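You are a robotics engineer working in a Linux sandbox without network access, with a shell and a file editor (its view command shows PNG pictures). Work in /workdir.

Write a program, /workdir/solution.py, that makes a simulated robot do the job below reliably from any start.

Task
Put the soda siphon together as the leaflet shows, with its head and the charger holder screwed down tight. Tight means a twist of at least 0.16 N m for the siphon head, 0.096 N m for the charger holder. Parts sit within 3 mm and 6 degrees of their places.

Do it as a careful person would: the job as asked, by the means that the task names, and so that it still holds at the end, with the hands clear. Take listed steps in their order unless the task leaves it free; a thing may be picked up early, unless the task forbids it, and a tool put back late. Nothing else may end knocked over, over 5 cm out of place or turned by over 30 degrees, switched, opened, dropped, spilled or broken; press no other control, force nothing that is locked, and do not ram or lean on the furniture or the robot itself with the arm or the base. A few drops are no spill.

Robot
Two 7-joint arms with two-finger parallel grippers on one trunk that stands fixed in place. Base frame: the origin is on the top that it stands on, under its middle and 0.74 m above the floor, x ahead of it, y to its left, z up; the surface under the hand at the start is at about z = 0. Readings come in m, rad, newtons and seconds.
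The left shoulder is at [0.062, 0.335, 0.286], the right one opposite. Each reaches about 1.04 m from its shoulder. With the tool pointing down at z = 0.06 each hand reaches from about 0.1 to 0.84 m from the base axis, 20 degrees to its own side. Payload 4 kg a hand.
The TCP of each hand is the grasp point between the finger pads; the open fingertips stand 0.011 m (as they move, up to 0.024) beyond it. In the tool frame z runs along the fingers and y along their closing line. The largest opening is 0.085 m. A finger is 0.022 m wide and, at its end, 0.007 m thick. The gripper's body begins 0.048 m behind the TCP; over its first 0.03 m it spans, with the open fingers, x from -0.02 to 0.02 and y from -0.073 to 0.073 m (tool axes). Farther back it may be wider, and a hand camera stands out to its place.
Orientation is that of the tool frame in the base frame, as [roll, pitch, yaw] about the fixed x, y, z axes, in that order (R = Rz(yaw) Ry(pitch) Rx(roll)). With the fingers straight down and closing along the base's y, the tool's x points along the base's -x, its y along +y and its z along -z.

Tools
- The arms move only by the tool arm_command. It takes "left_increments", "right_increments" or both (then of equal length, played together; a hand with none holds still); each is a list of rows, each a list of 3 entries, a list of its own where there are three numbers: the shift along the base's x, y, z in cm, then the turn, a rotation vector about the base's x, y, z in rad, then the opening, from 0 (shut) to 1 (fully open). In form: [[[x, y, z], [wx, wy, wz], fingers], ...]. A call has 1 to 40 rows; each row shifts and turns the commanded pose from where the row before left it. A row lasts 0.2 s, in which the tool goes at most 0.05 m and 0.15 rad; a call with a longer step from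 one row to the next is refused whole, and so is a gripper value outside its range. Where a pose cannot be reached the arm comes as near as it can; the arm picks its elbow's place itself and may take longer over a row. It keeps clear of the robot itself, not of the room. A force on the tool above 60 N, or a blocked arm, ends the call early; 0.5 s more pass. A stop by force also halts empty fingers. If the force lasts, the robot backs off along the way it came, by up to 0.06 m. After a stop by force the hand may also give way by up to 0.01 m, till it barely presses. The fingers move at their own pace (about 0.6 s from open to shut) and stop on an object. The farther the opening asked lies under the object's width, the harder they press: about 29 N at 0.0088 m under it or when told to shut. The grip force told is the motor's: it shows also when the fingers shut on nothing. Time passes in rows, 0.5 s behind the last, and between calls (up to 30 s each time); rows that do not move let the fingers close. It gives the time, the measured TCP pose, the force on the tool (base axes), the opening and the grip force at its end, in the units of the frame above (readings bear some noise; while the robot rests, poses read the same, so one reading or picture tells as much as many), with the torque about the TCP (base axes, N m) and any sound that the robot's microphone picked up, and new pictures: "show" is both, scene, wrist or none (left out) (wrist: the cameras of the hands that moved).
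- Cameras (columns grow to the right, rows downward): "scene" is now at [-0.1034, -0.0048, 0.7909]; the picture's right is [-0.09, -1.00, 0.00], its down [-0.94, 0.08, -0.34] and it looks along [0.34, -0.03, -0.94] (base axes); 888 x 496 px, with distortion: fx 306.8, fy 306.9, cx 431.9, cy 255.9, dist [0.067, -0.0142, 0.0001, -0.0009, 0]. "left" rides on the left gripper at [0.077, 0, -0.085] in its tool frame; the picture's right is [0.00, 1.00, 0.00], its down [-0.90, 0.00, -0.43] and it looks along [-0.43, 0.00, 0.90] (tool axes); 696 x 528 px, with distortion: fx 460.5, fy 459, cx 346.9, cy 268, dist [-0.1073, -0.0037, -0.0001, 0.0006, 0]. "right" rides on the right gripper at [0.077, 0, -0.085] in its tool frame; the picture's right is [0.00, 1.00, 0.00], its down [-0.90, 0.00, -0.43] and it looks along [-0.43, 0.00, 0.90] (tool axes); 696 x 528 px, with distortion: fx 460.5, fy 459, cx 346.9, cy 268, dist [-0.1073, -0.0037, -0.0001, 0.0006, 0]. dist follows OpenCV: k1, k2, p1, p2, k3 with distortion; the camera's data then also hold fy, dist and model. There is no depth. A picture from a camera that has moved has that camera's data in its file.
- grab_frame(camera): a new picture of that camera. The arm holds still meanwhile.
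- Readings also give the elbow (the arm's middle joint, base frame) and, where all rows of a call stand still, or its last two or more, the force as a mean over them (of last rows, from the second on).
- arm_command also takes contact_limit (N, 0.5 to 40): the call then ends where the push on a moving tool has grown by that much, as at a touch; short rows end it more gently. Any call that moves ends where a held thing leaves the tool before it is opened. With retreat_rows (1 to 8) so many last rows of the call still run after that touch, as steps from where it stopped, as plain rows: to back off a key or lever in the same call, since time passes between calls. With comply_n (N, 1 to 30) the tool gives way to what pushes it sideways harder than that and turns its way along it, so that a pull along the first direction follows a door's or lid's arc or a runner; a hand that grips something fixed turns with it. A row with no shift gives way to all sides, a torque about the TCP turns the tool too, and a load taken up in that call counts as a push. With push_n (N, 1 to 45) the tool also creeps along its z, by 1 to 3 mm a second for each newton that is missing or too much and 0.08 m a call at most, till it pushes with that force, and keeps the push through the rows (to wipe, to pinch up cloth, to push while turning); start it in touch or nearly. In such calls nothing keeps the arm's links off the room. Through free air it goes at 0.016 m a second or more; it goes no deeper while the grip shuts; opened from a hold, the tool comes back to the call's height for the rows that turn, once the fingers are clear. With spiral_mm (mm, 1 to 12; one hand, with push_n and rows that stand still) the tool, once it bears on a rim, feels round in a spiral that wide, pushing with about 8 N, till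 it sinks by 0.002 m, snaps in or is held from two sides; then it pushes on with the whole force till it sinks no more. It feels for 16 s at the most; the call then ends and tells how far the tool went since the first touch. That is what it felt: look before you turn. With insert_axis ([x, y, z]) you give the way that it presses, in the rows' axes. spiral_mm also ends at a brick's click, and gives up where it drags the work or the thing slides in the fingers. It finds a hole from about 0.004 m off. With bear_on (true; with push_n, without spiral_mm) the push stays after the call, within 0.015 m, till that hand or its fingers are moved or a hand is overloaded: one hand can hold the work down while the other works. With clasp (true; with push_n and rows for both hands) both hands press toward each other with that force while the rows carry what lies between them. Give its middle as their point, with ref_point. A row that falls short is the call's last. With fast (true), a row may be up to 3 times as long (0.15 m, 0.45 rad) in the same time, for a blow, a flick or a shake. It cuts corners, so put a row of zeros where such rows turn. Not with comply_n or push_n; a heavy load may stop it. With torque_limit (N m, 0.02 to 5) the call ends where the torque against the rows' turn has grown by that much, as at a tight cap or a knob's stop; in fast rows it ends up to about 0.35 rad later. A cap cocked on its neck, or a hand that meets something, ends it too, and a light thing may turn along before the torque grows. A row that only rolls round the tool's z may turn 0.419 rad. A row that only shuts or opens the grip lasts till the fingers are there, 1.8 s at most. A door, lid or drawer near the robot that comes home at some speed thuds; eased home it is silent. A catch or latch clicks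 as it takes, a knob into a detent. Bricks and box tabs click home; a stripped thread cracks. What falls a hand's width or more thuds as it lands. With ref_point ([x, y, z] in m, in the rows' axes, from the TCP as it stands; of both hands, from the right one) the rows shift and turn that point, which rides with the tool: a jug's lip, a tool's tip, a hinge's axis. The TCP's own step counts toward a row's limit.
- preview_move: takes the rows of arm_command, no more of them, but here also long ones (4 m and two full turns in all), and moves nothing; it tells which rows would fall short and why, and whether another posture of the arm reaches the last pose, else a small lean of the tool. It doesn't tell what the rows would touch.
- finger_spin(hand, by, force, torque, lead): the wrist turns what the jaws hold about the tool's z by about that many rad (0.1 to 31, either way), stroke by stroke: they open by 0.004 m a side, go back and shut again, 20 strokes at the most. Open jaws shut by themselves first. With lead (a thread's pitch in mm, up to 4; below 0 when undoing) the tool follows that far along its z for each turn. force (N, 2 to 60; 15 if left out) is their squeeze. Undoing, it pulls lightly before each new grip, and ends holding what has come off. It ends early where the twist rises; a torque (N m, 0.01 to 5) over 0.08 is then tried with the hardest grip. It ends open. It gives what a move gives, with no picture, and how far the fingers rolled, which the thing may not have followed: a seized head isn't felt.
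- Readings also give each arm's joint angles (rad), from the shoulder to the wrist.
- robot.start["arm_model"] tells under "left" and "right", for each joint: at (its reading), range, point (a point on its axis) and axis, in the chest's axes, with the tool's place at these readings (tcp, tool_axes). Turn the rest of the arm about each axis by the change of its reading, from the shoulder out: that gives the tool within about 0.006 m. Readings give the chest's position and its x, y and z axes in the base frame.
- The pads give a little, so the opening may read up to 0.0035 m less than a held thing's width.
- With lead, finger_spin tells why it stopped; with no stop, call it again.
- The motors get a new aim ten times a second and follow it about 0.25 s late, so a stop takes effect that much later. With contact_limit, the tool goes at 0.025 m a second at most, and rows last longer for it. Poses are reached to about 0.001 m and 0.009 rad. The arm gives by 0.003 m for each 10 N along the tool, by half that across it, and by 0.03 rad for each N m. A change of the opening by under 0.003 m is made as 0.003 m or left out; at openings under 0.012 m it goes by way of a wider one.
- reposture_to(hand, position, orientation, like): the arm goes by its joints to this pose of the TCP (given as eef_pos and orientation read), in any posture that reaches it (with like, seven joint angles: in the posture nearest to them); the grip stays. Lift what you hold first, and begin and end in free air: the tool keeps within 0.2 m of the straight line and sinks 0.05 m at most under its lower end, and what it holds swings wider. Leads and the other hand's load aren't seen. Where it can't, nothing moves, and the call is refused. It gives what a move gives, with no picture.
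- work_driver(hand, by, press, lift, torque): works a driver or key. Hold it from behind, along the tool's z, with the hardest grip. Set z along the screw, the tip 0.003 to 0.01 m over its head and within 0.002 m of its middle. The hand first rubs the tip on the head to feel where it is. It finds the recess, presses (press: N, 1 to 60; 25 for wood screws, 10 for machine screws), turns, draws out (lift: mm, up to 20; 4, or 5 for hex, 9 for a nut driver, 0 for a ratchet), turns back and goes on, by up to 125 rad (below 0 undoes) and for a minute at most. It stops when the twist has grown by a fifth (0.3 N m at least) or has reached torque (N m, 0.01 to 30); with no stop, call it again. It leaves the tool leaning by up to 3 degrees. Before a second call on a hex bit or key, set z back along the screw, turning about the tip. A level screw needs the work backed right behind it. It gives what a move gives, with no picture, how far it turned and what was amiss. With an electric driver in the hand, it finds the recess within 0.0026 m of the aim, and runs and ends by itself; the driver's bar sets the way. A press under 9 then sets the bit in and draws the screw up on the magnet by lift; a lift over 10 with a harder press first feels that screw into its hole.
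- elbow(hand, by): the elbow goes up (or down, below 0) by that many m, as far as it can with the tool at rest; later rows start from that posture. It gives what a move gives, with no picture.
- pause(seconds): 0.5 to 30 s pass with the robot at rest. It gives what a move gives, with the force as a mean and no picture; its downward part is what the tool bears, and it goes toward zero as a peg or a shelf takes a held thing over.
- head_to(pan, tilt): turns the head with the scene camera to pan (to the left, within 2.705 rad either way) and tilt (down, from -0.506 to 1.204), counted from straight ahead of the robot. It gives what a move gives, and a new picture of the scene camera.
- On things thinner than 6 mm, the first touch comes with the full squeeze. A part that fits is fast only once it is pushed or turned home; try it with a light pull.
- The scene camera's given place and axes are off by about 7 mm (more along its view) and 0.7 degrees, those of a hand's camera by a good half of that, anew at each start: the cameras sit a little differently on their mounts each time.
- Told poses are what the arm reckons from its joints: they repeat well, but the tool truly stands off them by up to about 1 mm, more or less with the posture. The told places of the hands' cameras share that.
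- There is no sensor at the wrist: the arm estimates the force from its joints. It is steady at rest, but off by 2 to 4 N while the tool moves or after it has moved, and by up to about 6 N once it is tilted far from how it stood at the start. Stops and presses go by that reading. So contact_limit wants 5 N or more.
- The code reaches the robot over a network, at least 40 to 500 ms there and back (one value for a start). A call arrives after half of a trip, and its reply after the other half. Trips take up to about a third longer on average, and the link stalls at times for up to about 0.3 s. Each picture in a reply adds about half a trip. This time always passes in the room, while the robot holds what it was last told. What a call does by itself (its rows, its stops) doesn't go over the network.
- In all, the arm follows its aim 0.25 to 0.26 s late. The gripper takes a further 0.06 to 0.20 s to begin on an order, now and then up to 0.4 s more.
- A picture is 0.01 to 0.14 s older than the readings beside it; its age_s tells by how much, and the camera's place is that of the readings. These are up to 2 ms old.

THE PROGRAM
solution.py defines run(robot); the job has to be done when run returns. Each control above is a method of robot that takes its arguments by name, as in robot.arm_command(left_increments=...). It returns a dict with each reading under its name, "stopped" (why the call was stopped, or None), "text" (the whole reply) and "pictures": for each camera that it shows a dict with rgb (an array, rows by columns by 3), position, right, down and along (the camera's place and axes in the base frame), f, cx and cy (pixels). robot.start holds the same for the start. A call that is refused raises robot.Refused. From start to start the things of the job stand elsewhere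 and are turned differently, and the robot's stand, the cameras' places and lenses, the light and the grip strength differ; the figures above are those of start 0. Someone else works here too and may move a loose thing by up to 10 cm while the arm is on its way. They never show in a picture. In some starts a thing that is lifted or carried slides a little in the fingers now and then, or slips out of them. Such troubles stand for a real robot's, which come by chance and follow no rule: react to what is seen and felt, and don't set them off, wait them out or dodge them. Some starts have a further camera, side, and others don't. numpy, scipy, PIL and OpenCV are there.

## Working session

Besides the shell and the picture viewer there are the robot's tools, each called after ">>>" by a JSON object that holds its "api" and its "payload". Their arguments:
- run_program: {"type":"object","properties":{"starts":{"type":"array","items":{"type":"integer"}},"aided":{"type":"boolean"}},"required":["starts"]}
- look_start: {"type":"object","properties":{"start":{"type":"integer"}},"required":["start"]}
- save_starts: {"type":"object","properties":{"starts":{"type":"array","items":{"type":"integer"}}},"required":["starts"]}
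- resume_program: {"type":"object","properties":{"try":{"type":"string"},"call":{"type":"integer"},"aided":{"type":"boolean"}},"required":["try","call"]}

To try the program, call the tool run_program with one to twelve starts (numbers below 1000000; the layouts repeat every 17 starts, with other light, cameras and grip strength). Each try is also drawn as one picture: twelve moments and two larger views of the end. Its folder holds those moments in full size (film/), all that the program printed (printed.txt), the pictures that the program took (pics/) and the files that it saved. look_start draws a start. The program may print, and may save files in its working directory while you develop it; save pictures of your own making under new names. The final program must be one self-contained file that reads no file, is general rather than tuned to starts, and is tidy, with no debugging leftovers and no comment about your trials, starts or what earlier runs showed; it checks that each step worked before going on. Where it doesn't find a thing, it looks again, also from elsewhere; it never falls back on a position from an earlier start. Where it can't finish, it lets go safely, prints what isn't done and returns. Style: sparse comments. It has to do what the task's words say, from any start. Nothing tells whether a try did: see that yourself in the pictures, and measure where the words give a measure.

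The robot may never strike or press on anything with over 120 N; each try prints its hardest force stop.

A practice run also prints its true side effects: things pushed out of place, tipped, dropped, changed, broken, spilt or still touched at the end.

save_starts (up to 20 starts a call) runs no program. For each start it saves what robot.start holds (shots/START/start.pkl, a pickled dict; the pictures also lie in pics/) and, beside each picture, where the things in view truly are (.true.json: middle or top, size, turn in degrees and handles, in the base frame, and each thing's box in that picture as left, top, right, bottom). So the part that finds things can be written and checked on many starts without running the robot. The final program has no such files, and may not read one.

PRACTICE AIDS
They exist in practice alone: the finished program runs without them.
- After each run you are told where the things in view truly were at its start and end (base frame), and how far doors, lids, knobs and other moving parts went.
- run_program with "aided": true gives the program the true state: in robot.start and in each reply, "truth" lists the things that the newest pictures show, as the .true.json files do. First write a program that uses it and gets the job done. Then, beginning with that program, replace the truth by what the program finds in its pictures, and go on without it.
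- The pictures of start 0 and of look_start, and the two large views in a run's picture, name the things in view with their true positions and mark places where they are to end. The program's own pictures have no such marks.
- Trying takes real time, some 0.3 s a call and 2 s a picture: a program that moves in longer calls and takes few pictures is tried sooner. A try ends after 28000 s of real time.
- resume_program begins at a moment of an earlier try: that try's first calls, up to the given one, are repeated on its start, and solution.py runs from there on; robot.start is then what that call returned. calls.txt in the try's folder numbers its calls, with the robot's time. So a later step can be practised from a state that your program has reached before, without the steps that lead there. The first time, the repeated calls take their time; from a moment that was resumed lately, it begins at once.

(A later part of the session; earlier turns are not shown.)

```bash
cd /workdir; sed -n 520,1000p solution.py
```

```text
        for pose in poses:
            postures.append(self.arm[hand].settle(postures[-1][None], pose, steps=6)[0][0])
        return Shape(Balls(np.vstack([self.standing(hand, q) for q in postures])))

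    def screen(self, hand):
        """An arm as a shape that blocks the view."""
        points = 1000 * np.vstack([self.arm[hand].forward(self.joints(hand)[None])[0][0, [1, 3, 5]], self.pose(hand).along(-0.05).p])
        return Shape(*[rod(a, b, radius) for a, b, radius in zip(points, points[1:], (50, 46, 40))])

    def gaps(self, hand, postures, room, balls=None, other=None):
        """For each posture the arm's least clearance. The hand is kept from the room only if its balls are given."""
        points, _, p, R = self.arm[hand].forward(postures)
        centres, radii = link_balls(points)
        upper, upper_radii = centres[:, :7], radii[:7]
        exposed = slice(3, len(radii) if balls is None else None)
        balls = HAND_BULK if balls is None else balls
        centres = np.concatenate([centres, balls[:, :3] @ R.transpose(0, 2, 1) + p[:, None]], axis=1)
        radii = np.r_[radii, balls[:, 3]]
        gap = (room.distance(centres[:, exposed]) - radii[exposed]).min(axis=1)
        ends, end_radii = centres[:, 14:, None], radii[14:, None]
        gap = np.minimum(gap, (np.linalg.norm(ends - upper[:, None], axis=-1) - end_radii - upper_radii).min(axis=(1, 2)))
        other = self.standing(OTHER[hand], self.joints(OTHER[hand]) if other is None else other)
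        other = other[other[:, 3] > 0]
        apart = np.linalg.norm(centres[:, :, None] - other[:, :3], axis=-1) - radii[:, None] - other[:, 3]
        return np.minimum(gap, apart.min(axis=(1, 2)))

    def strain(self, hand, postures):
        """How awkward each posture is, counting the way there."""
        arm = self.arm[hand]
        points = arm.forward(postures)[0]
        way = np.abs(postures - self.joints(hand))
        tight = np.maximum(0.45 - arm.slack(postures), 0)
        crossing = np.maximum(-0.05 - points[:, 5, 1] * np.sign(arm.point[0, 1]), 0)
        return (0.1 * way.sum(axis=1) + 0.25 * way[:, :3].max(axis=1) + 4 * (0.7 - points[:, 3, 2]) + 8 * tight ** 2
                + 0.5 * (postures[:, 5] < 0) + 5 * crossing)

    def follow(self, hand, poses, room, start=None, other=None, margin=0.012):
        """The easiest posture at the first pose from which the arm can go through them all, and its strain."""
        arm = self.arm[hand]
        first = arm.postures(poses[0]) if start is None else start[None]
        q, cost = first, np.zeros(len(first))
        for pose in poses:
            if not len(q):
                return None, np.inf
            q, reached = arm.settle(q, pose)
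            gap = self.gaps(hand, q, room, other=other)
            keep = reached & (arm.slack(q) > 0.07) & (gap > margin)
            cost = np.maximum(cost, self.strain(hand, q) + 20 * np.maximum(0.05 - gap, 0))
            first, q, cost = first[keep], q[keep], cost[keep]
        return (first[cost.argmin()], cost.min()) if len(q) else (None, np.inf)

    def choose(self, plans, room, alone=True):
        """The best plan that its arm can follow, with its first posture; alone means with the other arm parked."""
        waiting, best = [(plan.cost, i, False) for i, plan in enumerate(plans)], None
        heapq.heapify(waiting)
        while waiting and (best is None or waiting[0][0] < best.cost - 0.1):
            _, i, reachable = heapq.heappop(waiting)
            cost, hand, way, _, _ = plans[i]
            if reachable:
                q, strain = self.follow(hand, way, room, other=self.parked(OTHER[hand]) if alone else None)
                if cost + strain < (best.cost if best else np.inf):
                    best = plans[i]._replace(cost=cost + strain, posture=q)
            elif len(postures := self.arm[hand].postures(way[-1])):
                heapq.heappush(waiting, (cost + self.strain(hand, postures).min(), i, True))
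        return best

    def line(self, hand, goal, opening=None, step=0.035, arc=0.12, **options):
        """Moves the tool straight to the goal. Returns why it stopped early, if it did."""
        if opening is not None:
            self.asked[hand] = float(np.clip(opening, 0, SPAN))
        shift, spin = goal.p - self.aim[hand].p, rotvec(goal.R @ self.aim[hand].R.T)
        n = int(np.clip(np.ceil(max(np.linalg.norm(shift) / step, np.linalg.norm(spin) / arc)), 1, 40))
        rows = [[list(100 * shift / n), list(spin / n), self.asked[hand] / SPAN]] * n
        stopped = self.call('arm_command', **{hand + '_increments': rows}, **options)['stopped']
        short = np.linalg.norm(self.pose(hand).p - goal.p) > 0.008 and np.linalg.norm(self.force(hand)) < 10
        self.aim[hand] = self.pose(hand) if stopped or short else goal
        return stopped or ('fell short' if short else None)

    def grip(self, hand, opening):
        self.line(hand, self.aim[hand], opening)
        return self.opening(hand)

    def passable(self, hand, a, b, room, balls, margin):
        n = int(np.abs(b - a).max() / 0.05) + 2
        way = a + np.linspace(0, 1, n)[:, None] * (b - a)
        gap = self.gaps(hand, way, room, balls)
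        p = self.arm[hand].forward(way)[2]
        away = np.minimum(np.linalg.norm(p - p[0], axis=1) * 0.2 + gap[0], np.linalg.norm(p - p[-1], axis=1) * 0.2 + gap[-1])
        return bool((gap > np.minimum(margin, away - 0.003)).all())

    def route(self, hand, goal, room):
        """Postures to pass on the way to the goal, by the shortest clear way through raised ones and those it came by."""
        arm, start, balls = self.arm[hand], self.joints(hand), self.balls(hand)
        if self.passable(hand, start, goal, room, balls, 0.03):
            return [goal]
        nodes = [start, goal, *self.trail[hand]]
        for q in (start, goal, (start + goal) / 2):
            pose = arm.pose(q)
            for shift in (0.08 * UP, 0.2 * UP, -0.07 * pose.axis, [0.1, 0, 0.1], [0.15, -0.5 * pose.p[1], 0.4 - pose.p[2]]):
                raised, reached = arm.settle(q[None], pose.shifted(shift), steps=6)
                if reached[0] and arm.slack(raised[0]) > 0.05:
                    nodes.append(raised[0])
            nodes += [np.r_[self.PARK, q[6]], np.r_[self.PARK[:4], q[4:]], np.r_[q[0], 0.1, q[2], 1.1, q[4:]]]
        for margin, extra in ((0.03, 0), (0.02, 30), (0.012, 60), (0.008, 120)):
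            around = np.array(nodes)[self.random.integers(len(nodes), size=extra)]
            nodes = np.vstack([nodes, around + self.random.normal(size=(extra, 7)) * [0.35, 0.25, 0.35, 0.25, 0.5, 0.4, 0.5]])
            nodes = np.vstack([nodes[:2], nodes[2:][(self.gaps(hand, nodes[2:], room, balls) > 0.02) & (arm.slack(nodes[2:]) > 0.05)]])
            length = np.abs(nodes[:, None] - nodes).max(axis=2) + 0.3
            ways, done = [(0.0, [0])], set()
            while ways:
                ways.sort(key=lambda way: way[0] + length[way[1][-1], 1] * (way[1][-1] != 1))
                cost, way = ways.pop(0)
                if way[-1] in done or (len(way) > 1 and not self.passable(hand, nodes[way[-2]], nodes[way[-1]], room, balls, margin)):
                    continue
                if way[-1] == 1:
                    return list(nodes[way[1:]])
                done.add(way[-1])
                ways += [(cost + length[way[-1], i], way + [i]) for i in range(len(nodes)) if i not in done]
        raise Blocked(f'no clear way for the {hand} arm')

    def swing_to(self, hand, q, depth=0):
        """Goes by the joints, in stages that keep the tool near a straight line."""
        arm, start = self.arm[hand], self.joints(hand)
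        share = np.linspace(0, 1, 9)[:, None]
        p = arm.forward(start + share * (q - start))[2]
        bent = np.linalg.norm(p - p[0] - share * (p[-1] - p[0]), axis=1).max() > 0.15
        if not bent and p[:, 2].min() > min(p[0, 2], p[-1, 2]) - 0.035:
            goal = arm.pose(q)
            try:
                reply = self.call('reposture_to', hand=hand, position=list(goal.p), like=list(q),
                                  orientation=list(Rotation.from_matrix(goal.R).as_euler('xyz')))
                self.aim[hand] = self.pose(hand) if reply['stopped'] else goal
                if reply['stopped']:
                    raise Setback(reply['stopped'])
                return
            except self.robot.Refused:
                pass
        if depth == 3:
            raise Blocked(f'the {hand} arm finds no way')
        self.swing_to(hand, (start + q) / 2, depth + 1)
        self.swing_to(hand, q, depth + 1)

    def travel(self, hand, q, room):
        if np.abs(q - self.joints(hand)).max() > 0.01:
            self.trail[hand] = self.route(hand, q, room)
            for via in self.trail[hand]:
                self.swing_to(hand, via)


# ---------------------------------------------------------------- fitting shapes to pictures

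def sample(image, uv):
    flat = np.ascontiguousarray(uv.reshape(-1, uv.shape[-2], 2), np.float32)
    values = cv2.remap(image, flat, None, cv2.INTER_LINEAR, borderMode=cv2.BORDER_REPLICATE)
    return values.reshape(uv.shape[:-1] + image.shape[2:])


def told_eye(picture):
    axes = np.column_stack([picture['right'], picture['down'], picture['along']])
    return Pose(picture['position'], Rotation.from_matrix(axes).as_matrix())


class Shot:
    """A picture, where it was taken from, and what of the robot blocks the view."""

    def __init__(self, picture, eye, screen=Shape(), tool=None):
        self.eye, self.screen, self.tool, self.gains = eye, screen, tool, np.ones(3, np.float32)
        self.focal = np.array([picture['f'], picture.get('fy', picture['f'])])
        self.centre = np.array([picture['cx'], picture['cy']])
        self.dist = np.array(picture.get('dist', np.zeros(5)), float)
        self.rgb = cv2.GaussianBlur(picture['rgb'].astype(np.float32), (0, 0), 0.7)
        self.size = np.array(self.rgb.shape[1::-1])
        self.tones = self.rgb @ np.array([[0.3, 0.5, 0.2], [1.2, -1.2, 0], [-0.5, -0.5, 1]], np.float32).T
        self.cache = {}

    def within(self, frame):
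        """The same picture with its geometry in another frame."""
        other = copy.copy(self)
        other.eye, other.screen = frame.inv() @ self.eye, self.screen.at(frame.inv())
        return other

    def project(self, points):
        local = self.eye.unmap(points)
        xy = local[..., :2] / np.maximum(local[..., 2:], 0.005)
        r2 = (xy ** 2).sum(axis=-1, keepdims=True)
        k1, k2, p1, p2, k3 = self.dist
        skewed = 2 * xy * (xy @ np.array([p2, p1]))[..., None] + r2 * [p2, p1]
        bent = np.minimum(r2, 2.0 if k1 < 0 else 4.0)
        return (xy * (1 + bent * (k1 + bent * (k2 + bent * k3))) + skewed * (r2 < 4)) * self.focal + self.centre

    def rays(self, uv):
        matrix = np.array([[self.focal[0], 0, self.centre[0]], [0, self.focal[1], self.centre[1]], [0, 0, 1]])
        xy = cv2.undistortPoints(np.asarray(uv, float).reshape(-1, 1, 2), matrix, self.dist)[:, 0]
        return unit(np.c_[xy, np.ones(len(xy))] @ self.eye.R.T)

    def on_level(self, uv, z):
        rays = self.rays(uv)
        return self.eye.p + rays * ((z - self.eye.p[2]) / np.minimum(rays[:, 2:], -0.05))

    def pixel_size(self, point):
        return np.linalg.norm(point - self.eye.p) / self.focal[0]

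    def shows(self, points, others=Shape(), border=4):
        uv = self.project(points)
        seen = ((uv > border) & (uv < self.size - 1 - border)).all(axis=1) & (self.eye.unmap(points)[:, 2] > 0.02)
        seen[seen] = ~(self.screen + others).hides(self.eye.p, points[seen])
        return seen

    def outline(self, shape, middle, others=Shape(), pixels=4):
        """Visible outline points of a shape, their pixels and normals, and the share of the outline in view."""
        points, tangents = shape.outline(self.eye.p, pixels * self.pixel_size(middle))
        apart = np.unique(np.round(self.project(points) / (0.6 * pixels)) @ [1, 1e5], return_index=True)[1]
        seen = self.shows(points[apart], others)
        points, tangents = points[apart][seen], tangents[apart][seen]
        uv = self.project(points)
        normals = unit(self.project(points + 1e-4 * tangents) - uv)[:, ::-1] * [1, -1]
        return points, uv, normals, seen.mean() if len(seen) else 0.0

    def edges(self, uv, normals, reach):
        """For each point the offset of the likeliest edge along its normal, and that edge's strength from 0 to 1."""
        steps = np.arange(-np.ceil(2 * reach) - 2, np.ceil(2 * reach) + 2.1, 0.5)
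        line = uv[:, None] + steps[:, None] * normals[:, None]
        side = (normals[:, ::-1] * [1, -1])[:, None]
        tones = sum(sample(self.tones, line + k * side) for k in (-1.2, 0, 1.2)) / 3
        slope = np.linalg.norm(tones[:, 2:] - tones[:, :-2], axis=-1)
        before, at, after = slope[:, :-2], slope[:, 1:-1], slope[:, 2:]
        strength = at ** 2 / (at ** 2 + (3 + 0.04 * tones[:, 2:-2, 0]) ** 2) * ((at > before) & (at >= after))
        offset = steps[2:-2] + 0.25 * (before - after) / np.minimum(before - 2 * at + after, -1e-6) * (strength > 0)
        best = (strength * np.exp(-0.5 * (offset / reach) ** 2)).argmax(axis=1)
        return offset[np.arange(len(uv)), best], strength[np.arange(len(uv)), best]


class Fit:
    """A pose, how well the pictures bear it out (0 to 1), and the share of the outline that was in view."""

    def __init__(self, pose, support=0.0, seen=0.0, slip=()):
        self.pose, self.support, self.seen, self.slip = pose, support, seen, slip
        self.colour = self.lead = 0.0

    @property
    def merit(self):
        return self.support + 0.2 * self.colour + 0.2 * min(self.seen, 0.8) - 0.1


def nudged(pose, pivot, twist):
    return pose.turned(turn(twist[3:6]), pivot).shifted(twist[:3])


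def fit(shapes, pose, middle, shots, prior=None, others=Shape(), reaches=(5, 3, 2, 1.2, 1.2), play=0.0003):
    """Moves a shape (or one shape per shot) till its outline lies on edges. Each camera may be off by `play`."""
    shapes = shapes if isinstance(shapes, list) else [shapes] * len(shots)
    slip, support, seen = np.zeros((len(shots), 2)), 0.0, 0.0
    for reach in reaches:
        pivot = pose.map(middle)
        rows, misses, weights, seen = [], [], [], 0.0
        for i, (shot, shape) in enumerate(zip(shots, shapes)):
            points, uv, normals, share = shot.outline(shape.at(pose), pivot, others)
            if len(points) < 6:
                continue
            seen = max(seen, share)
            offset, strength = shot.edges(uv + slip[i], normals, reach)
            pull = np.stack([((shot.project(points + 1e-5 * axis) - uv) * normals).sum(axis=1) / 1e-5 for axis in np.eye(3)], axis=1)
            row = np.zeros((len(points), 6 + slip.size))
            row[:, :3], row[:, 3:6], row[:, 6 + 2 * i:8 + 2 * i] = pull, np.cross(points - pivot, pull), normals
            rows.append(row)
            misses.append(offset)
            weights.append(np.c_[strength, np.full(len(points), min(1, 60 / len(points)))])
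        if not rows:
            return Fit(pose)
        A, miss, (strength, thinning) = np.vstack(rows), np.concatenate(misses), np.vstack(weights).T
        firm = np.repeat(np.array([shot.pixel_size(pivot) for shot in shots]) / (play if len(shots) > 1 else 1e-6), 2)
        B, b = np.diag(np.r_[np.full(3, 100.0), np.full(3, 4.0), firm]), np.r_[np.zeros(6), -firm * slip.ravel()]
        if prior is not None:
            now = prior(pose)
            change = np.stack([(prior(nudged(pose, pivot, 1e-5 * axis)) - now) / 1e-5 for axis in np.eye(6)], axis=1)
            B, b = np.vstack([B, np.c_[change, np.zeros((len(now), slip.size))]]), np.r_[b, -now]
        step = np.zeros(A.shape[1])
        for scale in (1.0, 0.6, 0.4, 0.4):
            weight = 4 * strength * thinning / (1 + ((miss - A @ step) / (scale * reach)) ** 2) ** 2
            step = np.linalg.solve(A.T @ (weight[:, None] * A) + B.T @ B, A.T @ (weight * miss) + B.T @ b)
        pose, slip = nudged(pose, pivot, step), slip + step[6:].reshape(-1, 2)
        support = float(np.mean(strength * np.exp(-0.5 * (miss - A @ step) ** 2)))
    return Fit(pose, support, seen, slip)


class Wire:
    """Straight edges that hide nothing."""
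    middle, bound = np.zeros(3), 0.0

    def __init__(self, ends):
        self.ends = np.array(ends, float)

    def outline(self, eye, spacing):
        counts = np.maximum(2, (np.linalg.norm(self.ends[:, 1] - self.ends[:, 0], axis=1) / spacing).astype(int))
        points = [np.linspace(a, b, n) for (a, b), n in zip(self.ends, counts)]
        return np.vstack(points), np.repeat(unit(self.ends[:, 1] - self.ends[:, 0]), counts, axis=0)


# Edges of a finger pad in mm: along the tool's x, outward from the pad's face, and from the fingertip.
PAD_EDGES = np.array([
    [(-6, 0, 0), (6, 0, 0)],
    [(-11, 0, -5), (-11, 0, -24)],
    [(10, 1.8, -1.95), (10, 6.3, -1.95)],
    [(11, 6.6, -4), (11, 6.6, -35)],
    [(11, 1.5, -4), (11, 1.5, -35)],
    [(7, 13.5, -10), (7, 13.5, -28)],
    [(11, 2, -37.5), (11, 6.8, -37.5)],
]) / 1000


def pad_wire(opening):
    edges = PAD_EDGES if opening > 0.02 else PAD_EDGES[[2, 3, 5, 6]]
    edges = edges + [0, opening / 2, fingertip(opening)]
    return Shape(Wire(np.vstack([edges, edges * [1, -1, 1]])))


def finger_screen(opening):
    """What the fingers hide from the hand's camera, in the tool frame."""
    y, tip = opening / 2, fingertip(opening)
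    boxes = [((-0.0118, y - 0.0006, tip - 0.04), (0.0118, y + 0.008, tip + 0.001)),
             ((-0.008, y, tip - 0.04), (0.008, y + 0.0155, tip - 0.005)),
             ((-0.015, y + 0.001, -0.07), (0.015, y + 0.022, tip - 0.036)),
             ((-0.012, y + 0.01, -0.08), (0.012, y + 0.04, tip - 0.043)),
             ((-0.012, y + 0.02, -0.08), (0.012, y + 0.07, tip - 0.055))]
    return Shape(*[Block(np.array(low) * flip, np.array(high) * flip) for low, high in boxes for flip in ([1, 1, 1], [1, -1, 1])])


def calibrate(pictures, openings):
    """The camera's true place on the hand, from the finger pads that it sees."""
    shots, wires = [Shot(picture, MOUNT) for picture in pictures], [pad_wire(opening) for opening in openings]
    grid = np.stack(np.meshgrid(np.arange(-40, 41, 1.5), np.arange(-40, 41, 1.5)), axis=-1).reshape(-1, 2)
    fits = []
    for depth in np.arange(-0.016, 0.0161, 0.0016):
        pose = Pose(depth * unit(-MOUNT.p), np.eye(3))
        outlines = [shot.outline(wire.at(pose), pose.p, pixels=6) for shot, wire in zip(shots, wires)]
        score = sum(edge_match(shot, uv + grid[:, None], normals) for shot, (_, uv, normals, _) in zip(shots, outlines))
        shift = grid[score.argmax()] / shots[0].focal * MOUNT.unmap(pose.p)[2]
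        fits.append(fit(wires, pose.shifted(MOUNT.R[:, :2] @ shift), np.zeros(3), shots, lambda p: rotvec(p.R) / 0.004,
                        reaches=(3, 2, 2, 1.2, 1.2, 1.2), play=0.00003))
    best = max(fits, key=lambda found: found.support)
    return best.pose.inv() @ MOUNT, best.support


def edge_match(shot, outlines, normals, blur=0.8):
    """How well each of many like outlines (in pixels) lies on edges of its own direction."""
    if blur not in shot.cache:
        dx, dy = (cv2.Sobel(shot.tones, cv2.CV_32F, *order) / 8 for order in ((1, 0), (0, 1)))
        xx, xy, yy = (dx * dx).sum(axis=2), (dx * dy).sum(axis=2), (dy * dy).sum(axis=2)
        grain = np.dstack([xx - yy, 2 * xy]) / (xx + yy + (3 + 0.04 * shot.tones[..., 0]) ** 2)[..., None]
        shot.cache[blur] = cv2.GaussianBlur(grain, (0, 0), blur)
    grain = sample(shot.cache[blur], outlines)
    match = grain[..., 0] * (normals[:, 0] ** 2 - normals[:, 1] ** 2) + grain[..., 1] * 2 * normals[:, 0] * normals[:, 1]
    return np.maximum(match, 0).mean(axis=1)


def slide_search(shots, shape, pose, middle, slides, others, pixels=6, blur=1.8):
    """The shift, of those given, that lays a shape's outline best on edges: its score and the shifted pose."""
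    score = np.zeros(len(slides))
    for shot in shots:
        points, uv, normals, share = shot.outline(shape.at(pose), pose.map(middle), others, pixels)
        if share >= 0.25 and len(uv) >= 8:
            drift = np.stack([shot.project(points + step) - shot.project(points - step) for step in 0.005 * np.eye(3)]) / 0.01
            score += share ** 0.3 * edge_match(shot, uv + np.tensordot(slides, drift, 1), normals, blur)
    return score.max(), pose.shifted(slides[score.argmax()] * score.any())


def register(shot, shape, middle, others):
    """Shifts a picture a little, so that its edges lie on the shape's outline."""
    _, uv, normals, _ = shot.outline(shape, middle, others, 6)
    if len(uv) > 20:
        shifts = lattice(EAST, NORTH, min(0.006 / shot.pixel_size(middle), 40), 1.0)[:, :2]
        shot.centre = shot.centre + shifts[edge_match(shot, uv + shifts[:, None], normals, 1.2).argmax()]


def near(pose, point, shift, tilt):
    """A prior for the fit: a point of the shape and its axes stay about where they are."""
    return lambda p: np.r_[(p.map(point) - pose.map(point)) / shift, rotvec(p.R @ pose.R.T) / tilt]


def lattice(a, b, span, step):
    steps = np.linspace(-span, span, 2 * int(span / step) + 1)
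    return (steps[:, None, None] * a + steps[:, None] * b).reshape(-1, 3)


# ---------------------------------------------------------------- finding things

# Hue from and to, saturation from and to, brightness from and to.
COLOURS = {
    'red': (-25, 12, 0.32, 2, 0.1, 2), 'orange': (10, 29, 0.34, 2, 0.15, 2), 'brass': (30, 80, 0.33, 2, 0.12, 2),
    'blue': (200, 245, 0.28, 2, 0.15, 2), 'green': (72, 195, 0.06, 0.4, 0.1, 2), 'white': (-99, 399, -1, 0.15, 0.5, 2),
    'steel': (-99, 399, -1, 0.22, 0.15, 2), 'dark': (-99, 399, -1, 0.25, -1, 0.55),
}
BOARD_TINT = np.array([0.86, 1.0, 0.88])
SEARCH_ORDER = (BOTTLE, HEAD, TUBE, SEAL, CHARGER, COLLAR, SLEEVE, HOLDER)


def colour_map(shot, colour):
    if colour not in shot.cache:
        hsv = cv2.cvtColor(shot.rgb * shot.gains / 255, cv2.COLOR_RGB2HSV)
        hsv[..., 0] = (hsv[..., 0] + 60) % 360 - 60
        low, high = np.reshape(COLOURS[colour], (3, 2)).T
        if colour in ('orange', 'blue'):
            pale = np.maximum(hsv[..., 2:] - 0.8, 0)
            low, high = low - pale * [40, 0.3, 0], high + pale * [40, 0, 0]
        inside = np.clip(np.minimum(hsv - low, high - hsv) / [8, 0.1, 0.2] + 0.5, 0, 1).prod(axis=2)
        glare = shot.rgb[..., 1] > 238
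        if colour in ('white', 'steel', 'dark'):
            inside *= 1 - 0.8 * colour_map(shot, 'green') * ~glare
        if colour == 'brass':
            inside = np.maximum(inside, 0.5 * glare)
        shot.cache[colour] = inside.astype(np.float32)
    return shot.cache[colour]


def colour_match(shot, kind, pose, others=Shape()):
    points, normals, colours = kind.skin
    points = pose.map(points)
    seen = (unit(shot.eye.p - points) * (normals @ pose.R.T)).sum(axis=1) > 0.3
    seen[seen] = shot.shows(points[seen], others + kind.shape.at(pose))
    shares = [sample(colour_map(shot, colour), shot.project(points[seen & (colours == colour)])).mean()
              for colour in set(colours) if (seen & (colours == colour)).sum() > max(5, 0.08 * seen.sum())]
    return float(np.mean(shares)) if shares else 0.0


def colour_step(shot, kind, pose, others):
    """How sharply the part's colour ends at its outline."""
    _, uv, normals, _ = shot.outline(kind.shape.at(pose), pose.map(kind.body.middle), others)
    if len(uv) < 6:
        return 0.0
    inner, outer = (sample(colour_map(shot, kind.colour), uv + side * normals) for side in (-2.5, 2.5))
    return float(np.abs(inner - outer).mean())


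def standing_out(shot):
    """How much each pixel differs from the surface around it."""
    if 'out' not in shot.cache:
        small = cv2.resize(shot.rgb, None, fx=0.25, fy=0.25, interpolation=cv2.INTER_AREA).astype(np.uint8)
        ground = cv2.resize(cv2.medianBlur(small, 31), tuple(shot.size)).astype(np.float32)
        shot.cache['out'] = np.tanh(np.abs(np.log((shot.rgb + 20) / (ground + 20))).max(axis=2) / 0.3)
    return shot.cache['out']


def find_board(shot):
    """The work board's pose from a picture that shows most of it. It is greener than the rest of the room."""
    grid = lattice(EAST, NORTH, 0.9, 0.004) + BOARD_TOP * UP
    side = round(np.sqrt(len(grid)))
    rgb, seen = sample(shot.rgb, shot.project(grid).reshape(side, side, 2)) + 10, shot.shows(grid).reshape(side, side)
    green = np.log(rgb[..., 1] / rgb[..., 0])
    vote = ((green > np.median(green[seen]) + 0.07) - 0.35) * seen
    score = cv2.blur(vote, tuple(np.round(2 * BOARD.half[[1, 0]] / 0.004).astype(int)))
    return Pose(grid[score.argmax()] * [1, 1, 0], np.eye(3)) if score.max() > 0.15 else None


class Bench:
    """What is known of the work place: the loose parts, those on the bottle (in its frame), and where lost ones were."""

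    def __init__(self, board, frame):
        self.board, self.frame, self.leaflet = board, frame, CORNER
        self.loose, self.mounted, self.lost, self.lead = {}, {}, {}, {}
        self.mirages = {kind: [] for kind in KINDS}

    def pose(self, kind):
        return self.loose[BOTTLE] @ self.mounted[kind] if kind in self.mounted else self.loose[kind]

    def remove(self, kind):
        pose = self.pose(kind)
        (self.mounted if kind in self.mounted else self.loose).pop(kind)
        return pose

    def shape(self, kind):
        return sum((part.shape.at(pose) for part, pose in self.mounted.items() if kind is BOTTLE), kind.shape)

    def floor(self):
        return Shape(TABLE, (BOARD, self.board))

    def surrounds(self):
        return self.frame + (WALLS + self.leaflet).at(self.board)

    def fixtures(self):
        return self.surrounds() + STANDS.at(self.board)
```

```bash
cd /workdir; sed -n 1000,1480p solution.py
```

```text
    def things(self, *without):
        kinds = [*self.loose, *(self.mounted if BOTTLE in self.loose and BOTTLE not in without else ())]
        return sum((kind.shape.at(self.pose(kind)) for kind in kinds if kind not in without), Shape())

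    def clutter(self, *without):
        return self.fixtures() + self.things(*without)

    def obstacles(self, *without):
        """The clutter, and all the space in which a lost bottle may be standing."""
        if BOTTLE not in self.lost:
            return self.clutter(*without)
        height = max([BOTTLE.height] + [pose.p[2] + kind.height for kind, pose in self.mounted.items()])
        foot = self.lost[BOTTLE] * [1000, 1000, 0]
        return self.clutter(*without) + Shape(rod(foot, foot + 1000 * (height + BOARD_TOP) * UP, 130))

    def room(self):
        return self.floor() + self.obstacles()

    def off_board(self, points):
        return box_distance(np.abs(self.board.unmap(points)[..., :2]) - BOARD.half[:2])

    def level(self, points):
        return BOARD_TOP * (self.off_board(points) < 0)

    def on_edge(self, kind, pose):
        off = self.off_board(pose.map(kind.hull))
        return off.min() < 0.003 and off.max() > -0.003

    def fit_rim(self, corners, pose, shots, reaches):
        """Slides and turns a four-cornered thing on the table till its rim lies on edges."""
        rim = Shape(Wire(np.stack([corners, np.roll(corners, 1, axis=0)], axis=1)))
        return fit(rim, pose, np.zeros(3), shots, lambda p: np.r_[p.p[2], p.axis[:2]] / 1e-5, self.frame, reaches, 0.001)

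    def fit_board(self, shots, reaches):
        x, y = BOARD.half[:2]
        found = self.fit_rim(np.array([(x, y, 0), (-x, y, 0), (-x, -y, 0), (x, -y, 0)]) + BOARD_TOP * UP, self.board, shots, reaches)
        if found.support > 0.15:
            self.board = found.pose

    def find_leaflet(self, shot):
        """Finds the leaflet by its pale left margin. Till then, the whole corner where it stands is kept clear of."""
        margin, others = np.linspace(*LEAFLET_CORNERS[:2], 40), self.frame + self.things()

        def paleness(pose):
            inner, outer = (sample(shot.rgb, shot.project(pose.map(margin + y * NORTH)))[:, 2] + 10 for y in (-0.005, 0.007))
            seen = shot.shows(pose.map(margin), others)
            return np.clip(np.log(inner / outer) / 0.08, -1, 1)[seen].sum() / max(seen.sum(), 25)
        rough = max((self.board @ ORIGIN.shifted([0.18, y, 0]) for y in np.arange(-0.45, -0.22, 0.003)), key=paleness)
        found = self.fit_rim(LEAFLET_CORNERS, rough, [shot], (12, 8, 5, 3, 2, 1.2))
        if found.support > 0.5 and paleness(found.pose) > 0.7:
            self.leaflet = LEAFLET.at(self.board.inv() @ found.pose)

    def white_balance(self, shots):
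        points = self.board.map(lattice(0.14 * EAST, 0.38 * NORTH, 1, 0.05) + BOARD_TOP * UP)
        seen = [(shot, points[shot.shows(points, self.frame)]) for shot in shots]
        rgb = np.vstack([BOARD_TINT] + [sample(shot.rgb, shot.project(part)) for shot, part in seen if len(part)])
        return np.clip(BOARD_TINT / np.median(rgb / np.maximum(rgb[:, 1:2], 1), axis=0), 0.8, 1.25).astype(np.float32)

    def settled(self, kind, pose):
        """The pose that a part sinks to where it lies across the board's edge."""
        for _ in range(3):
            middle, points = pose.map(kind.body.middle), pose.map(kind.hull)
            arm = points - middle
            best = linprog([1, 0, 0], np.c_[-np.ones(len(arm)), -arm[:, 1], arm[:, 0]], points[:, 2] - self.level(points),
                           bounds=[(None, None), (-0.15, 0.15), (-0.15, 0.15)]).x
            pose = nudged(pose, middle, np.r_[0, 0, best, 0])
        return pose

    def resting(self, kind, pose):
        """A prior for the fit: the part touches the table or the board and is inclined as it is now."""
        floor, rise, edge = self.floor(), pose.axis[2], self.on_edge(kind, pose)
        if pose.map(kind.hull)[:, 2].min() > 0.03:
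            return near(pose, kind.body.middle, 0.003, 0.1)

        def prior(p):
            points = p.map(kind.hull)
            touch = floor.distance(points[points[:, 2] < 0.03 + points[:, 2].min()], 1.0).min() / 0.0008
            if abs(rise) < 0.7:
                return np.r_[touch, (p.axis[2] - rise) / (0.25 if edge else 0.05)]
            return np.r_[touch, p.axis[:2] / (0.25 if edge else 0.03 if kind is TUBE else 0.006)]
        return prior

    def refit(self, kind, pose, shots, reaches=(6, 4, 3, 2, 1.2, 1.2)):
        others = self.clutter(kind)
        found = fit(self.shape(kind), pose, kind.body.middle, shots, self.resting(kind, pose), others, reaches, 0.0006)
        found.colour = max(colour_match(shot, kind, found.pose, others) for shot in shots)
        if kind is CHARGER:
            # Its polished rim mirrors the table and gives poor edges.
            found.support += 0.5 * max(0, *(colour_step(shot, kind, found.pose, others) - 0.5 for shot in shots))
        sunk, back = -self.floor().distance(found.pose.map(kind.hull)).min(), unit(shots[0].eye.p - found.pose.p)
        found.pose = found.pose.shifted(np.clip(sunk, 0, 0.004) * back / max(back[2], 0.5))
        return found

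    def lookalikes(self, kind, pose):
        """A rough pose, and the ways of lying that look like it."""
        middle, starts = pose.map(kind.body.middle), [pose]
        if kind in (HOLDER, SLEEVE, CHARGER) and abs(pose.axis[2]) < 0.7:
            starts.append(self.settled(kind, pose.turned(turn(np.pi * UP), middle)))
        if kind is HEAD:
            starts += [pose.turned(turn(roll * pose.axis), middle) for roll in (-0.35, 0.35, np.pi - 0.7, np.pi, np.pi + 0.7)]
        if self.on_edge(kind, pose):
            starts += [self.settled(kind, start) for start in starts[:2]]
        if kind.ring:
            starts += [Pose(middle - kind.body.middle, np.eye(3)).turned(turn(0.3 * heading(a)), middle) for a in np.arange(4) * np.pi / 2]
        return starts

    def resolve(self, kind, poses, shots, lead=0.0):
        """Fits a loose part from rough poses. `lead` is how much better they have fitted so far than the part end for end."""
        fits = [self.refit(kind, start, shots) for pose in poses for start in self.lookalikes(kind, pose)]
        axes = np.array([found.pose.axis for found in fits])
        askew = np.minimum(np.abs(axes[:, 2] - kind.lying[0][2, 2]), 0.15) * (not self.on_edge(kind, poses[0]))
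        merits = [found.merit for found in fits] + lead * (axes @ poses[0].axis > 0) - askew
        best = fits[merits.argmax()]
        rivals = merits[axes @ best.pose.axis < 0]
        best.lead = min(merits.max() - rivals.max(), 0.12) if len(rivals) else 0.0
        return best

    def track(self, kind, shot, earlier=()):
        """Follows a loose part from its last known pose. Returns how far it has moved, or None if it isn't there."""
        pose = self.loose[kind]
        middle = pose.map(kind.body.middle)
        slides = lattice(EAST, NORTH, 0.008, max(2 * shot.pixel_size(middle), 0.0005))
        slid = slide_search([shot], self.shape(kind), pose, kind.body.middle, slides, self.clutter(kind))[1]
        found = self.resolve(kind, [pose, slid], [shot], self.lead[kind])
        if not self.credible(kind, found, 0.3, faint=True):
            return None
        self.lead[kind] = found.lead
        moved = np.linalg.norm(found.pose.map(kind.body.middle) - middle)
        if earlier and moved < 0.005:
            both = self.refit(kind, found.pose, [shot, *earlier], (3, 2, 1.2, 1.2))
            found = both if both.support > found.support - 0.08 else found
        self.loose[kind] = found.pose
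        return moved

    def locate(self, shots, cover=Shape()):
        """Fits the bottle with all that is on it to close pictures, and shifts the second to agree with the first."""
        before, shape, others, top = self.loose[BOTTLE], self.shape(BOTTLE), self.clutter(BOTTLE) + cover, BOTTLE.height * UP
        expected = before.map(top) * [1, 1, 0] + top + self.level(before.p) * UP

        def standing(pose):
            return np.r_[(pose.map(top) - expected) / [0.004, 0.004, 0.0005], pose.axis[:2] / 0.004]
        slid = slide_search(shots[:1], shape, before, top, lattice(EAST, NORTH, 0.007, 0.0005), others, blur=1.2)[1]
        found = max((fit(shape, start, top, shots[:1], standing, others) for start in (before, slid)), key=lambda found: found.support)
        if len(shots) > 1:
            start = found.pose if found.support > 0.3 else before
            register(shots[1], shape.at(start), start.map(top), others)
            found = fit(shape, start, top, shots, standing, others, (3, 2, 1.2, 1.2), np.array([1e-6, 0.002]))
            shots[1].centre = shots[1].centre + (found.slip[1] if found.seen else 0)
        if found.support > 0.3:
            self.loose[BOTTLE] = found.pose
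        return found.support > 0.3

    def inspect(self, kind, shots, starts=None, play=0.001, tilt=0.02, cover=Shape()):
        """Fits a part that is on the bottle, from the likeliest of some poses in the bottle's frame."""
        others, top = self.clutter(kind) + cover, kind.height * UP
        starts = [self.loose[BOTTLE] @ start for start in starts or [self.mounted[kind]]]
        if len(starts) > 5:
            starts.sort(key=lambda start: -slide_search(shots, kind.shape, start, top, np.zeros((1, 3)), others, 4, 2.5)[0])
        fits = [fit(kind.shape, start, top, shots, near(start, top, [play, play, 0.003], [tilt, tilt, 0.2]), others, play=1e-5)
                for start in starts[:5]]
        return max(fits, key=lambda found: found.support)

    def find_spout(self, shot):
        """Notes which way the head on the bottle is turned, from the edges of its spout and lever."""
        pose = self.pose(HEAD)
        prongs, others = Shape(*HEAD.shape.pieces[1:]), self.clutter(HEAD) + Shape(HEAD.body).at(pose)

        def score(spin):
            _, uv, normals, _ = shot.outline(prongs.at(pose.rolled(spin)), pose.p, others, 3)
            return len(uv) * edge_match(shot, uv[None], normals, 1.2)[0] if len(uv) > 3 else 0.0
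        self.mounted[HEAD] = self.mounted[HEAD].rolled(max(np.arange(72) * np.pi / 36, key=score))

    def presence(self, kind, found, shots):
        """How sure it is that a part on the bottle is there: its edges and colour show, and the edges behind it don't."""
        part, behind, showing = kind.shape.at(found.pose), self.things(kind), [np.zeros(1)]
        for shot in shots:
            points, uv, normals, _ = shot.outline(behind, found.pose.map(kind.height * UP), pixels=3)
            hidden = part.hides(shot.eye.p, points)
            if hidden.any():
                offset, strength = shot.edges(uv[hidden], normals[hidden], 1.5)
                showing.append(strength * np.exp(-0.35 * offset ** 2))
        colour = max(colour_match(shot, kind, found.pose, behind) for shot in shots)
        return found.support + 0.3 * colour - np.concatenate(showing).mean()

    def seeds(self, shot, kind):
        """Pixels where the part's colour stands out over the open table."""
        width, height = shot.size
        uv = np.dstack(np.meshgrid(np.arange(4, width, 8), np.arange(4, height, 8))).astype(float)
        points = shot.on_level(uv.reshape(-1, 2), 0.1 if kind in (BOTTLE, TUBE) else 0.02)
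        free = (points[:, 0] > -0.15) & (np.abs(points[:, 1]) < 0.85) & shot.shows(points, self.clutter(kind), border=0)
        mask = cv2.resize(free.reshape(uv.shape[:2]).astype(np.float32), (width, height))
        pixels = np.clip(0.6 * kind.radius * shot.focal[0] / shot.eye.p[2], 2, 30)
        heat = cv2.GaussianBlur(colour_map(shot, kind.colour) * standing_out(shot) * mask, (0, 0), pixels)
        found = []
        while len(found) < 5 and heat.max() > 0.05:
            found.append(np.unravel_index(heat.argmax(), heat.shape)[::-1])
            cv2.circle(heat, tuple(map(int, found[-1])), int(3.5 * pixels), 0, -1)
        return np.array(found, float)

    def guesses(self, shot, kind, seed):
        """Resting poses near a seed, each slid over the table to where its outline fits best."""
        others = self.clutter(kind)
        marked = kind.skin[0][kind.skin[2] == kind.colour].mean(axis=0)
        leaning = [turn(0.17 * heading(a)) for a in np.arange(4) * np.pi / 2 if kind is BOTTLE]
        for R in kind.rests + leaning:
            pose = Pose([0, 0, -(kind.hull @ R.T)[:, 2].min()], R)
            spot = shot.on_level(seed, pose.map(marked)[2] + BOARD_TOP / 2)[0]
            pose = pose.shifted((spot - pose.map(marked)) * [1, 1, 0])
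            middle = pose.map(kind.body.middle)
            slides = lattice(EAST, NORTH, 0.016 + 0.45 * kind.body.bound, max(2.5 * shot.pixel_size(middle), 0.001))
            slides[:, 2] = self.level(middle + slides) - self.level(middle)
            yield slide_search([shot], self.shape(kind), pose.shifted(self.level(middle) * UP), kind.body.middle, slides, others)

    def candidates(self, kind, shot):
        for seed in self.seeds(shot, kind):
            ranked = sorted(self.guesses(shot, kind, seed), key=lambda guess: -guess[0])
            tried = [self.refit(kind, pose, [shot]) for score, pose in ranked[:4] if score > 0.1]
            best = max(tried, key=lambda found: found.merit, default=None)
            if best and best.support > 0.3 and best.colour > (0.1 if best.support > 0.55 else 0.3):
                yield best.pose

    def credible(self, kind, found, seen, faint):
        stands = Shape(*[stand for part, stand in STAND_OF.items() if part is not kind or found.pose.axis[2] < 0.9])
        hull, others = found.pose.map(kind.hull), self.things(kind) + stands.at(self.board)
        clear = others.distance(hull).min() > -0.005 and self.surrounds().distance(hull).min() > (-0.02 if found.support > 0.6 else -0.005)
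        alike = found.support > 0.48 and found.colour > (0.15 if found.support > 0.64 else 0.4)
        shadowed = faint and kind.colour == 'dark' and found.support > 0.3 and found.colour > 0.8
        return clear and (alike or shadowed) and found.seen > seen * (0.7 if kind is TUBE else 1)

    def deceptive(self, kind, pose):
        """Whether close looks have failed twice to bear out a part in this place."""
        return sum(np.linalg.norm(pose.map(kind.body.middle) - place) < 0.02 for place in self.mirages[kind]) > 1

    def spot(self, kinds, shots, seen=0.7, faint=False):
        """Searches pictures for parts, and notes those that all the pictures bear out."""
        for kind in sorted(kinds, key=SEARCH_ORDER.index):
            best, tried = None, []
            for pose in (pose for shot in shots for pose in self.candidates(kind, shot)):
                if self.deceptive(kind, pose) or any(np.linalg.norm(pose.p - place) < 0.002 for place in tried):
                    continue
                tried.append(pose.p)
                found = self.resolve(kind, [pose], shots)
                if self.credible(kind, found, seen, faint) and (best is None or found.merit > best.merit):
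                    best = found
                    if best.merit > 0.88:
                        break
            if best:
                self.loose[kind], self.lead[kind] = best.pose, best.lead
                self.lost.pop(kind, None)

    def lose(self, kind, shots=()):
        """Gives up a part's pose. Unless the pictures show the part anew, that place is noted as a mirage."""
        pose = self.remove(kind)
        self.lost[kind] = pose.p
        self.spot([kind], shots)
        if kind in self.lost:
            self.mirages[kind].append(pose.map(kind.body.middle))


# ---------------------------------------------------------------- grasps

PAD_HALF = 0.011


class Grasp:
    """The tool's pose on a part: leaning from its axis toward one side, with the fingertips `beyond` past that axis."""

    def __init__(self, kind, side, lean, beyond, spare, band=None):
        self.kind, self.side, self.lean, self.spare, self.proper = kind, side, lean, spare, band is None
        low, high = self.band = kind.band if band is None else band
        self.width = kind.width_at((low + high) / 2)
        out = heading(side) * np.sign(lean or 1)
        along, across = -np.cos(lean) * UP - np.sin(lean) * heading(side), np.cos(lean) * heading(side) - np.sin(lean) * UP
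        inset = 0.0015 + PAD_HALF * abs(np.sin(lean))
        tip = (low + inset if abs(lean) < 1.6 else high - inset) * UP - beyond * out
        self.tool = Pose(tip - fingertip(self.width) * along, frame_about(along, across))
        line = self.tool.unmap(np.linspace(low, high, 25)[:, None] * UP)
        self.contact = (high - low) * np.mean((np.abs(line[:, 0]) < PAD_HALF - 0.001) & (line[:, 2] < fingertip(self.width) - 0.001))

    @property
    def opening(self):
        return min(SPAN, self.width + self.spare)

    @property
    def placeable(self):
        """Whether the grasp will do for fitting the part. A tube taken by its shaft goes by way of the other hand."""
        if self.kind is TUBE:
            return abs(self.lean) < 0.65 if self.proper else 0.06 < self.band[1] < 0.13 and abs(np.cos(self.lean)) < 0.3
        return -0.5 < self.lean < 1.1

    def way(self, pose):
        """The tool's poses on the way in: overhead, near, and on the part."""
        on = pose @ self.tool
        near = on.along(-0.05)
        return [near.shifted(0.07 * UP), near, on]


class Pinch(Grasp):
    """A grasp from end to end, with the middle of the pads `aside` of the axis."""

    def __init__(self, kind, side, beyond, aside, spare, flip):
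        super().__init__(kind, side, flip * np.pi / 2, beyond, spare, (0, kind.height))
        self.width, self.contact = kind.height, 0.005 + beyond - abs(aside) / 2
        across = heading(side + np.pi / 2)
        tool = Pose(kind.body.middle + aside * across, frame_about(-heading(side), flip * across))
        self.tool = tool.along(beyond - fingertip(self.width))

    def way(self, pose):
        return [(pose @ self.tool).along(-back) for back in (0.11, 0.05, 0)]


def grasps(kind, pose, leans=(0, 12, 25, 35, 45, 60, 75, 90, 110, 135, 155, 180), band=None):
    """Grasps that come from above, with the fingers closing about level."""
    upward = np.arctan2(*pose.R[2, 1::-1]) if abs(pose.axis[2]) < 0.99 else 0.0
    for side in upward + np.radians(np.arange(0, 360, 15)):
        for lean in np.radians(sorted({*leans, *(-a for a in leans if a < 180)})):
            along = pose.R @ (np.cos(lean) * UP + np.sin(lean) * heading(side))
            if along[2] > 0.5 and abs(pose.R[2] @ heading(side + np.pi / 2)) < 0.55:
                for beyond in {0.0, *(round(b * abs(np.sin(lean)), 4) for b in (0.005, 0.011))}:
                    yield from (Grasp(kind, side, lean, beyond, spare, band) for spare in (0.02, 0.009))


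def makeshift_grasps(kind, pose):
    """Grasps anywhere on a part, good only for getting it out of where it is."""
    for low in np.arange(0.006, kind.band[0] - 0.016, 0.02):
        yield from grasps(kind, pose, (45, 60, 75, 90, 105, 120, 135), (low, low + 0.018))
    if kind.height < SPAN - 0.005 and abs(pose.axis[2]) < 0.4:
        upward = np.arctan2(*pose.R[2, 1::-1])
        ways = product(upward + np.radians(np.arange(-60, 61, 15)), (0.002, 0.005, 0.011), (0, -0.006, 0.006), (0.02, 0.009), (-1, 1))
        yield from (Pinch(kind, *way) for way in ways)


def top_grasps(kind):
    return [Grasp(kind, side, 0, 0, 0.02) for side in np.arange(12) * np.pi / 6]


def body_grasps(leans, heights):
    return [Grasp(BOTTLE, side, lean, 0.008, 0.025, (z - 0.0125, z + 0.0125))
            for side in np.radians(np.arange(0, 360, 15)) for lean in np.radians(leans) for z in heights]


def clearance(shape, tools, balls):
    points = np.array([tool.map(balls[:, :3]) for tool in tools])
    return shape.distance(points, 0.08) - balls[:, 3]


def ranked_grasps(bench, kind, options, pose, true=None):
    """Those of the grasps that the hand has room for, with their costs, the best first."""
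    options = [grasp for grasp in options if grasp.contact > 0.0035]
    floor, clutter, own = bench.floor(), bench.obstacles(kind), bench.shape(kind).at(true or pose)
    ranked = {}
    for width, spare in {(grasp.width, grasp.spare) for grasp in options}:
        group = [grasp for grasp in options if (grasp.width, grasp.spare) == (width, spare)]
        ways = [grasp.way(pose) for grasp in group]
        shut, wide = hand_balls(width + 0.003), hand_balls(group[0].opening)
        slack = np.where(wide[:, 3] > 0, 0.004, 0.0)
        passing = [[way[2].toward(way[1], share) for way in ways] for share in (0, 0.3, 0.6, 1)]
        passing += [[way[1].toward(way[0], share) for way in ways] for share in (0.5, 1)]
        ground = np.minimum(clearance(floor, passing[0], shut) - slack, clearance(floor, passing[0], wide) - slack).min(axis=1)
        around = np.min([(clearance(clutter, tools, wide) - slack).min(axis=1) for tools in passing], axis=0)
        itself = np.min([clearance(own, passing[0], shut).min(axis=1)] + [clearance(own, tools, wide).min(axis=1) for tools in passing], axis=0)
        for grasp, way, under, beside, on in zip(group, ways, ground, around, itself):
            if under > 0.0005 and beside > 0.002 and on > 0.0005:
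                cost = (1.2 * abs(grasp.lean) + 5 * (not grasp.placeable) + 1.2 * abs(way[2].R[2, 1]) + 60 * max(0.014 - beside, 0)
                        + 0.3 * (spare < 0.015) + max(1 - grasp.contact / min(0.018, 0.7 * np.ptp(kind.band)), 0)
                        + 3 * max(0.72 + way[2].axis[2], 0))
                if cost < ranked.get(key := (grasp.side, grasp.lean, grasp.band[0]), (np.inf,))[0]:
                    ranked[key] = cost, grasp
    return sorted(ranked.values(), key=lambda entry: entry[0])


# ---------------------------------------------------------------- looking and handling

Held = namedtuple('Held', 'kind grasp pose')


class Worker:
    """Looks at parts, picks them up and puts them down."""

    def __init__(self, robot):
        self.body = Body(robot)
        self.bench = None
        self.mount = {hand: MOUNT for hand in HANDS}
        self.gains = {}
        self.held = {}
        self.stood = {}
        self.failed = []

    def picture(self, camera):
        return self.body.robot.grab_frame(camera=camera)['pictures'][camera]

    def shot(self, camera):
        body, picture = self.body, self.picture(camera)
        eye, screen, tool = told_eye(picture), Shape(), None
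        if camera in HANDS:
            tool = eye @ MOUNT.inv()
            eye = tool @ self.mount[camera]
        for hand in HANDS:
            screen += body.screen(hand) + finger_screen(body.opening(hand)).at(tool if hand == camera else body.pose(hand))
        shot = Shot(picture, eye, screen, tool)
        shot.gains = self.gains.get(camera, shot.gains)
        return shot

    def park(self, hand):
        """Parks an arm; if its way is barred, the other one goes first."""
        body, room = self.body, self.bench.room()
        try:
            body.travel(hand, body.parked(hand), room)
        except Blocked:
            for arm in (OTHER[hand], hand):
                body.travel(arm, body.parked(arm), room)

    def move(self, hand, goal, **options):
        stopped = self.body.line(hand, goal, **options)
        if stopped:
            raise Setback(f'the {hand} hand stopped: {stopped}')

    def penalty(self, hand, tool):
        return sum(1.5 for other, pose in self.failed
                   if hand == other and np.linalg.norm(rotvec(tool.R @ pose.R.T)) < 0.5 and np.linalg.norm(tool.p - pose.p) < 0.06)

    def go(self, plan, alone=True):
        """Travels to where a plan begins. A pose that can't be reached is avoided from then on."""
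        try:
            if alone:
                self.park(OTHER[plan.hand])
            self.body.travel(plan.hand, plan.posture, self.bench.room())
        except Setback:
            self.failed.append((plan.hand, plan.way[0]))
            raise

    def free_hands(self):
        return [hand for hand in HANDS if hand not in self.held]

    def hand_with(self, kind):
        return next((hand for hand, held in self.held.items() if held.kind is kind), None)

    def viewpoints(self, point, distance, slants, hands, room, blind, dislike):
        """Plans that bring a hand's camera to look at a point."""
        plans = []
        for slant in slants:
            for bearing in np.arange(12) * np.pi / 6 if slant else [0]:
                back = np.cos(slant) * UP + np.sin(slant) * heading(bearing)
                if blind.hides(point + distance * back, (point + 0.15 * distance * back)[None])[0]:
                    continue
                eyes = [Pose(point + distance * back, frame_about(-back, heading(bearing + roll)) @ turn([-0.1, 0, 0]))
                        for roll in np.arange(8) * np.pi / 4]
                tools = [eye @ MOUNT.inv() for eye in eyes]
                for tool, gap in zip(tools, clearance(room, tools, hand_balls(SPAN)).min(axis=1)):
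                    cost = 2 * abs(slant - slants[0]) + 1.5 * (1 + tool.axis[2]) + dislike(back)
                    plans += [Plan(cost + self.penalty(hand, tool), hand, [tool]) for hand in hands if gap > 0.03]
        return plans

    def view(self, point, hands, slants=(0, 0.3, 0.6), distance=0.4, dislike=lambda back: 0):
        """Brings one of the hands to look at a point, and returns that hand."""
        room = self.bench.room()
        plan = self.body.choose(self.viewpoints(point, distance, slants, hands, room, self.bench.fixtures(), dislike), room)
        if plan is None:
            raise Setback('no place to look from')
        self.go(plan)
        self.open_wide(plan.hand)
        return plan.hand

    def open_wide(self, hand):
        if self.body.asked[hand] < SPAN:
            self.body.grip(hand, SPAN)

    def calibrate(self, hand):
        pictures, openings = [], []
        for opening in (0.0, 0.04, SPAN):
            openings.append(self.body.grip(hand, opening))
            pictures.append(self.picture(hand))
        mount, support = calibrate(pictures, openings)
        if support > 0.55:
            self.mount[hand] = mount
        return support > 0.55

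    def survey(self):
        """Finds the board, calibrates the hands' cameras over it, and looks the table over."""
        for pan in (None, 0.0, 0.4, -0.4):
```

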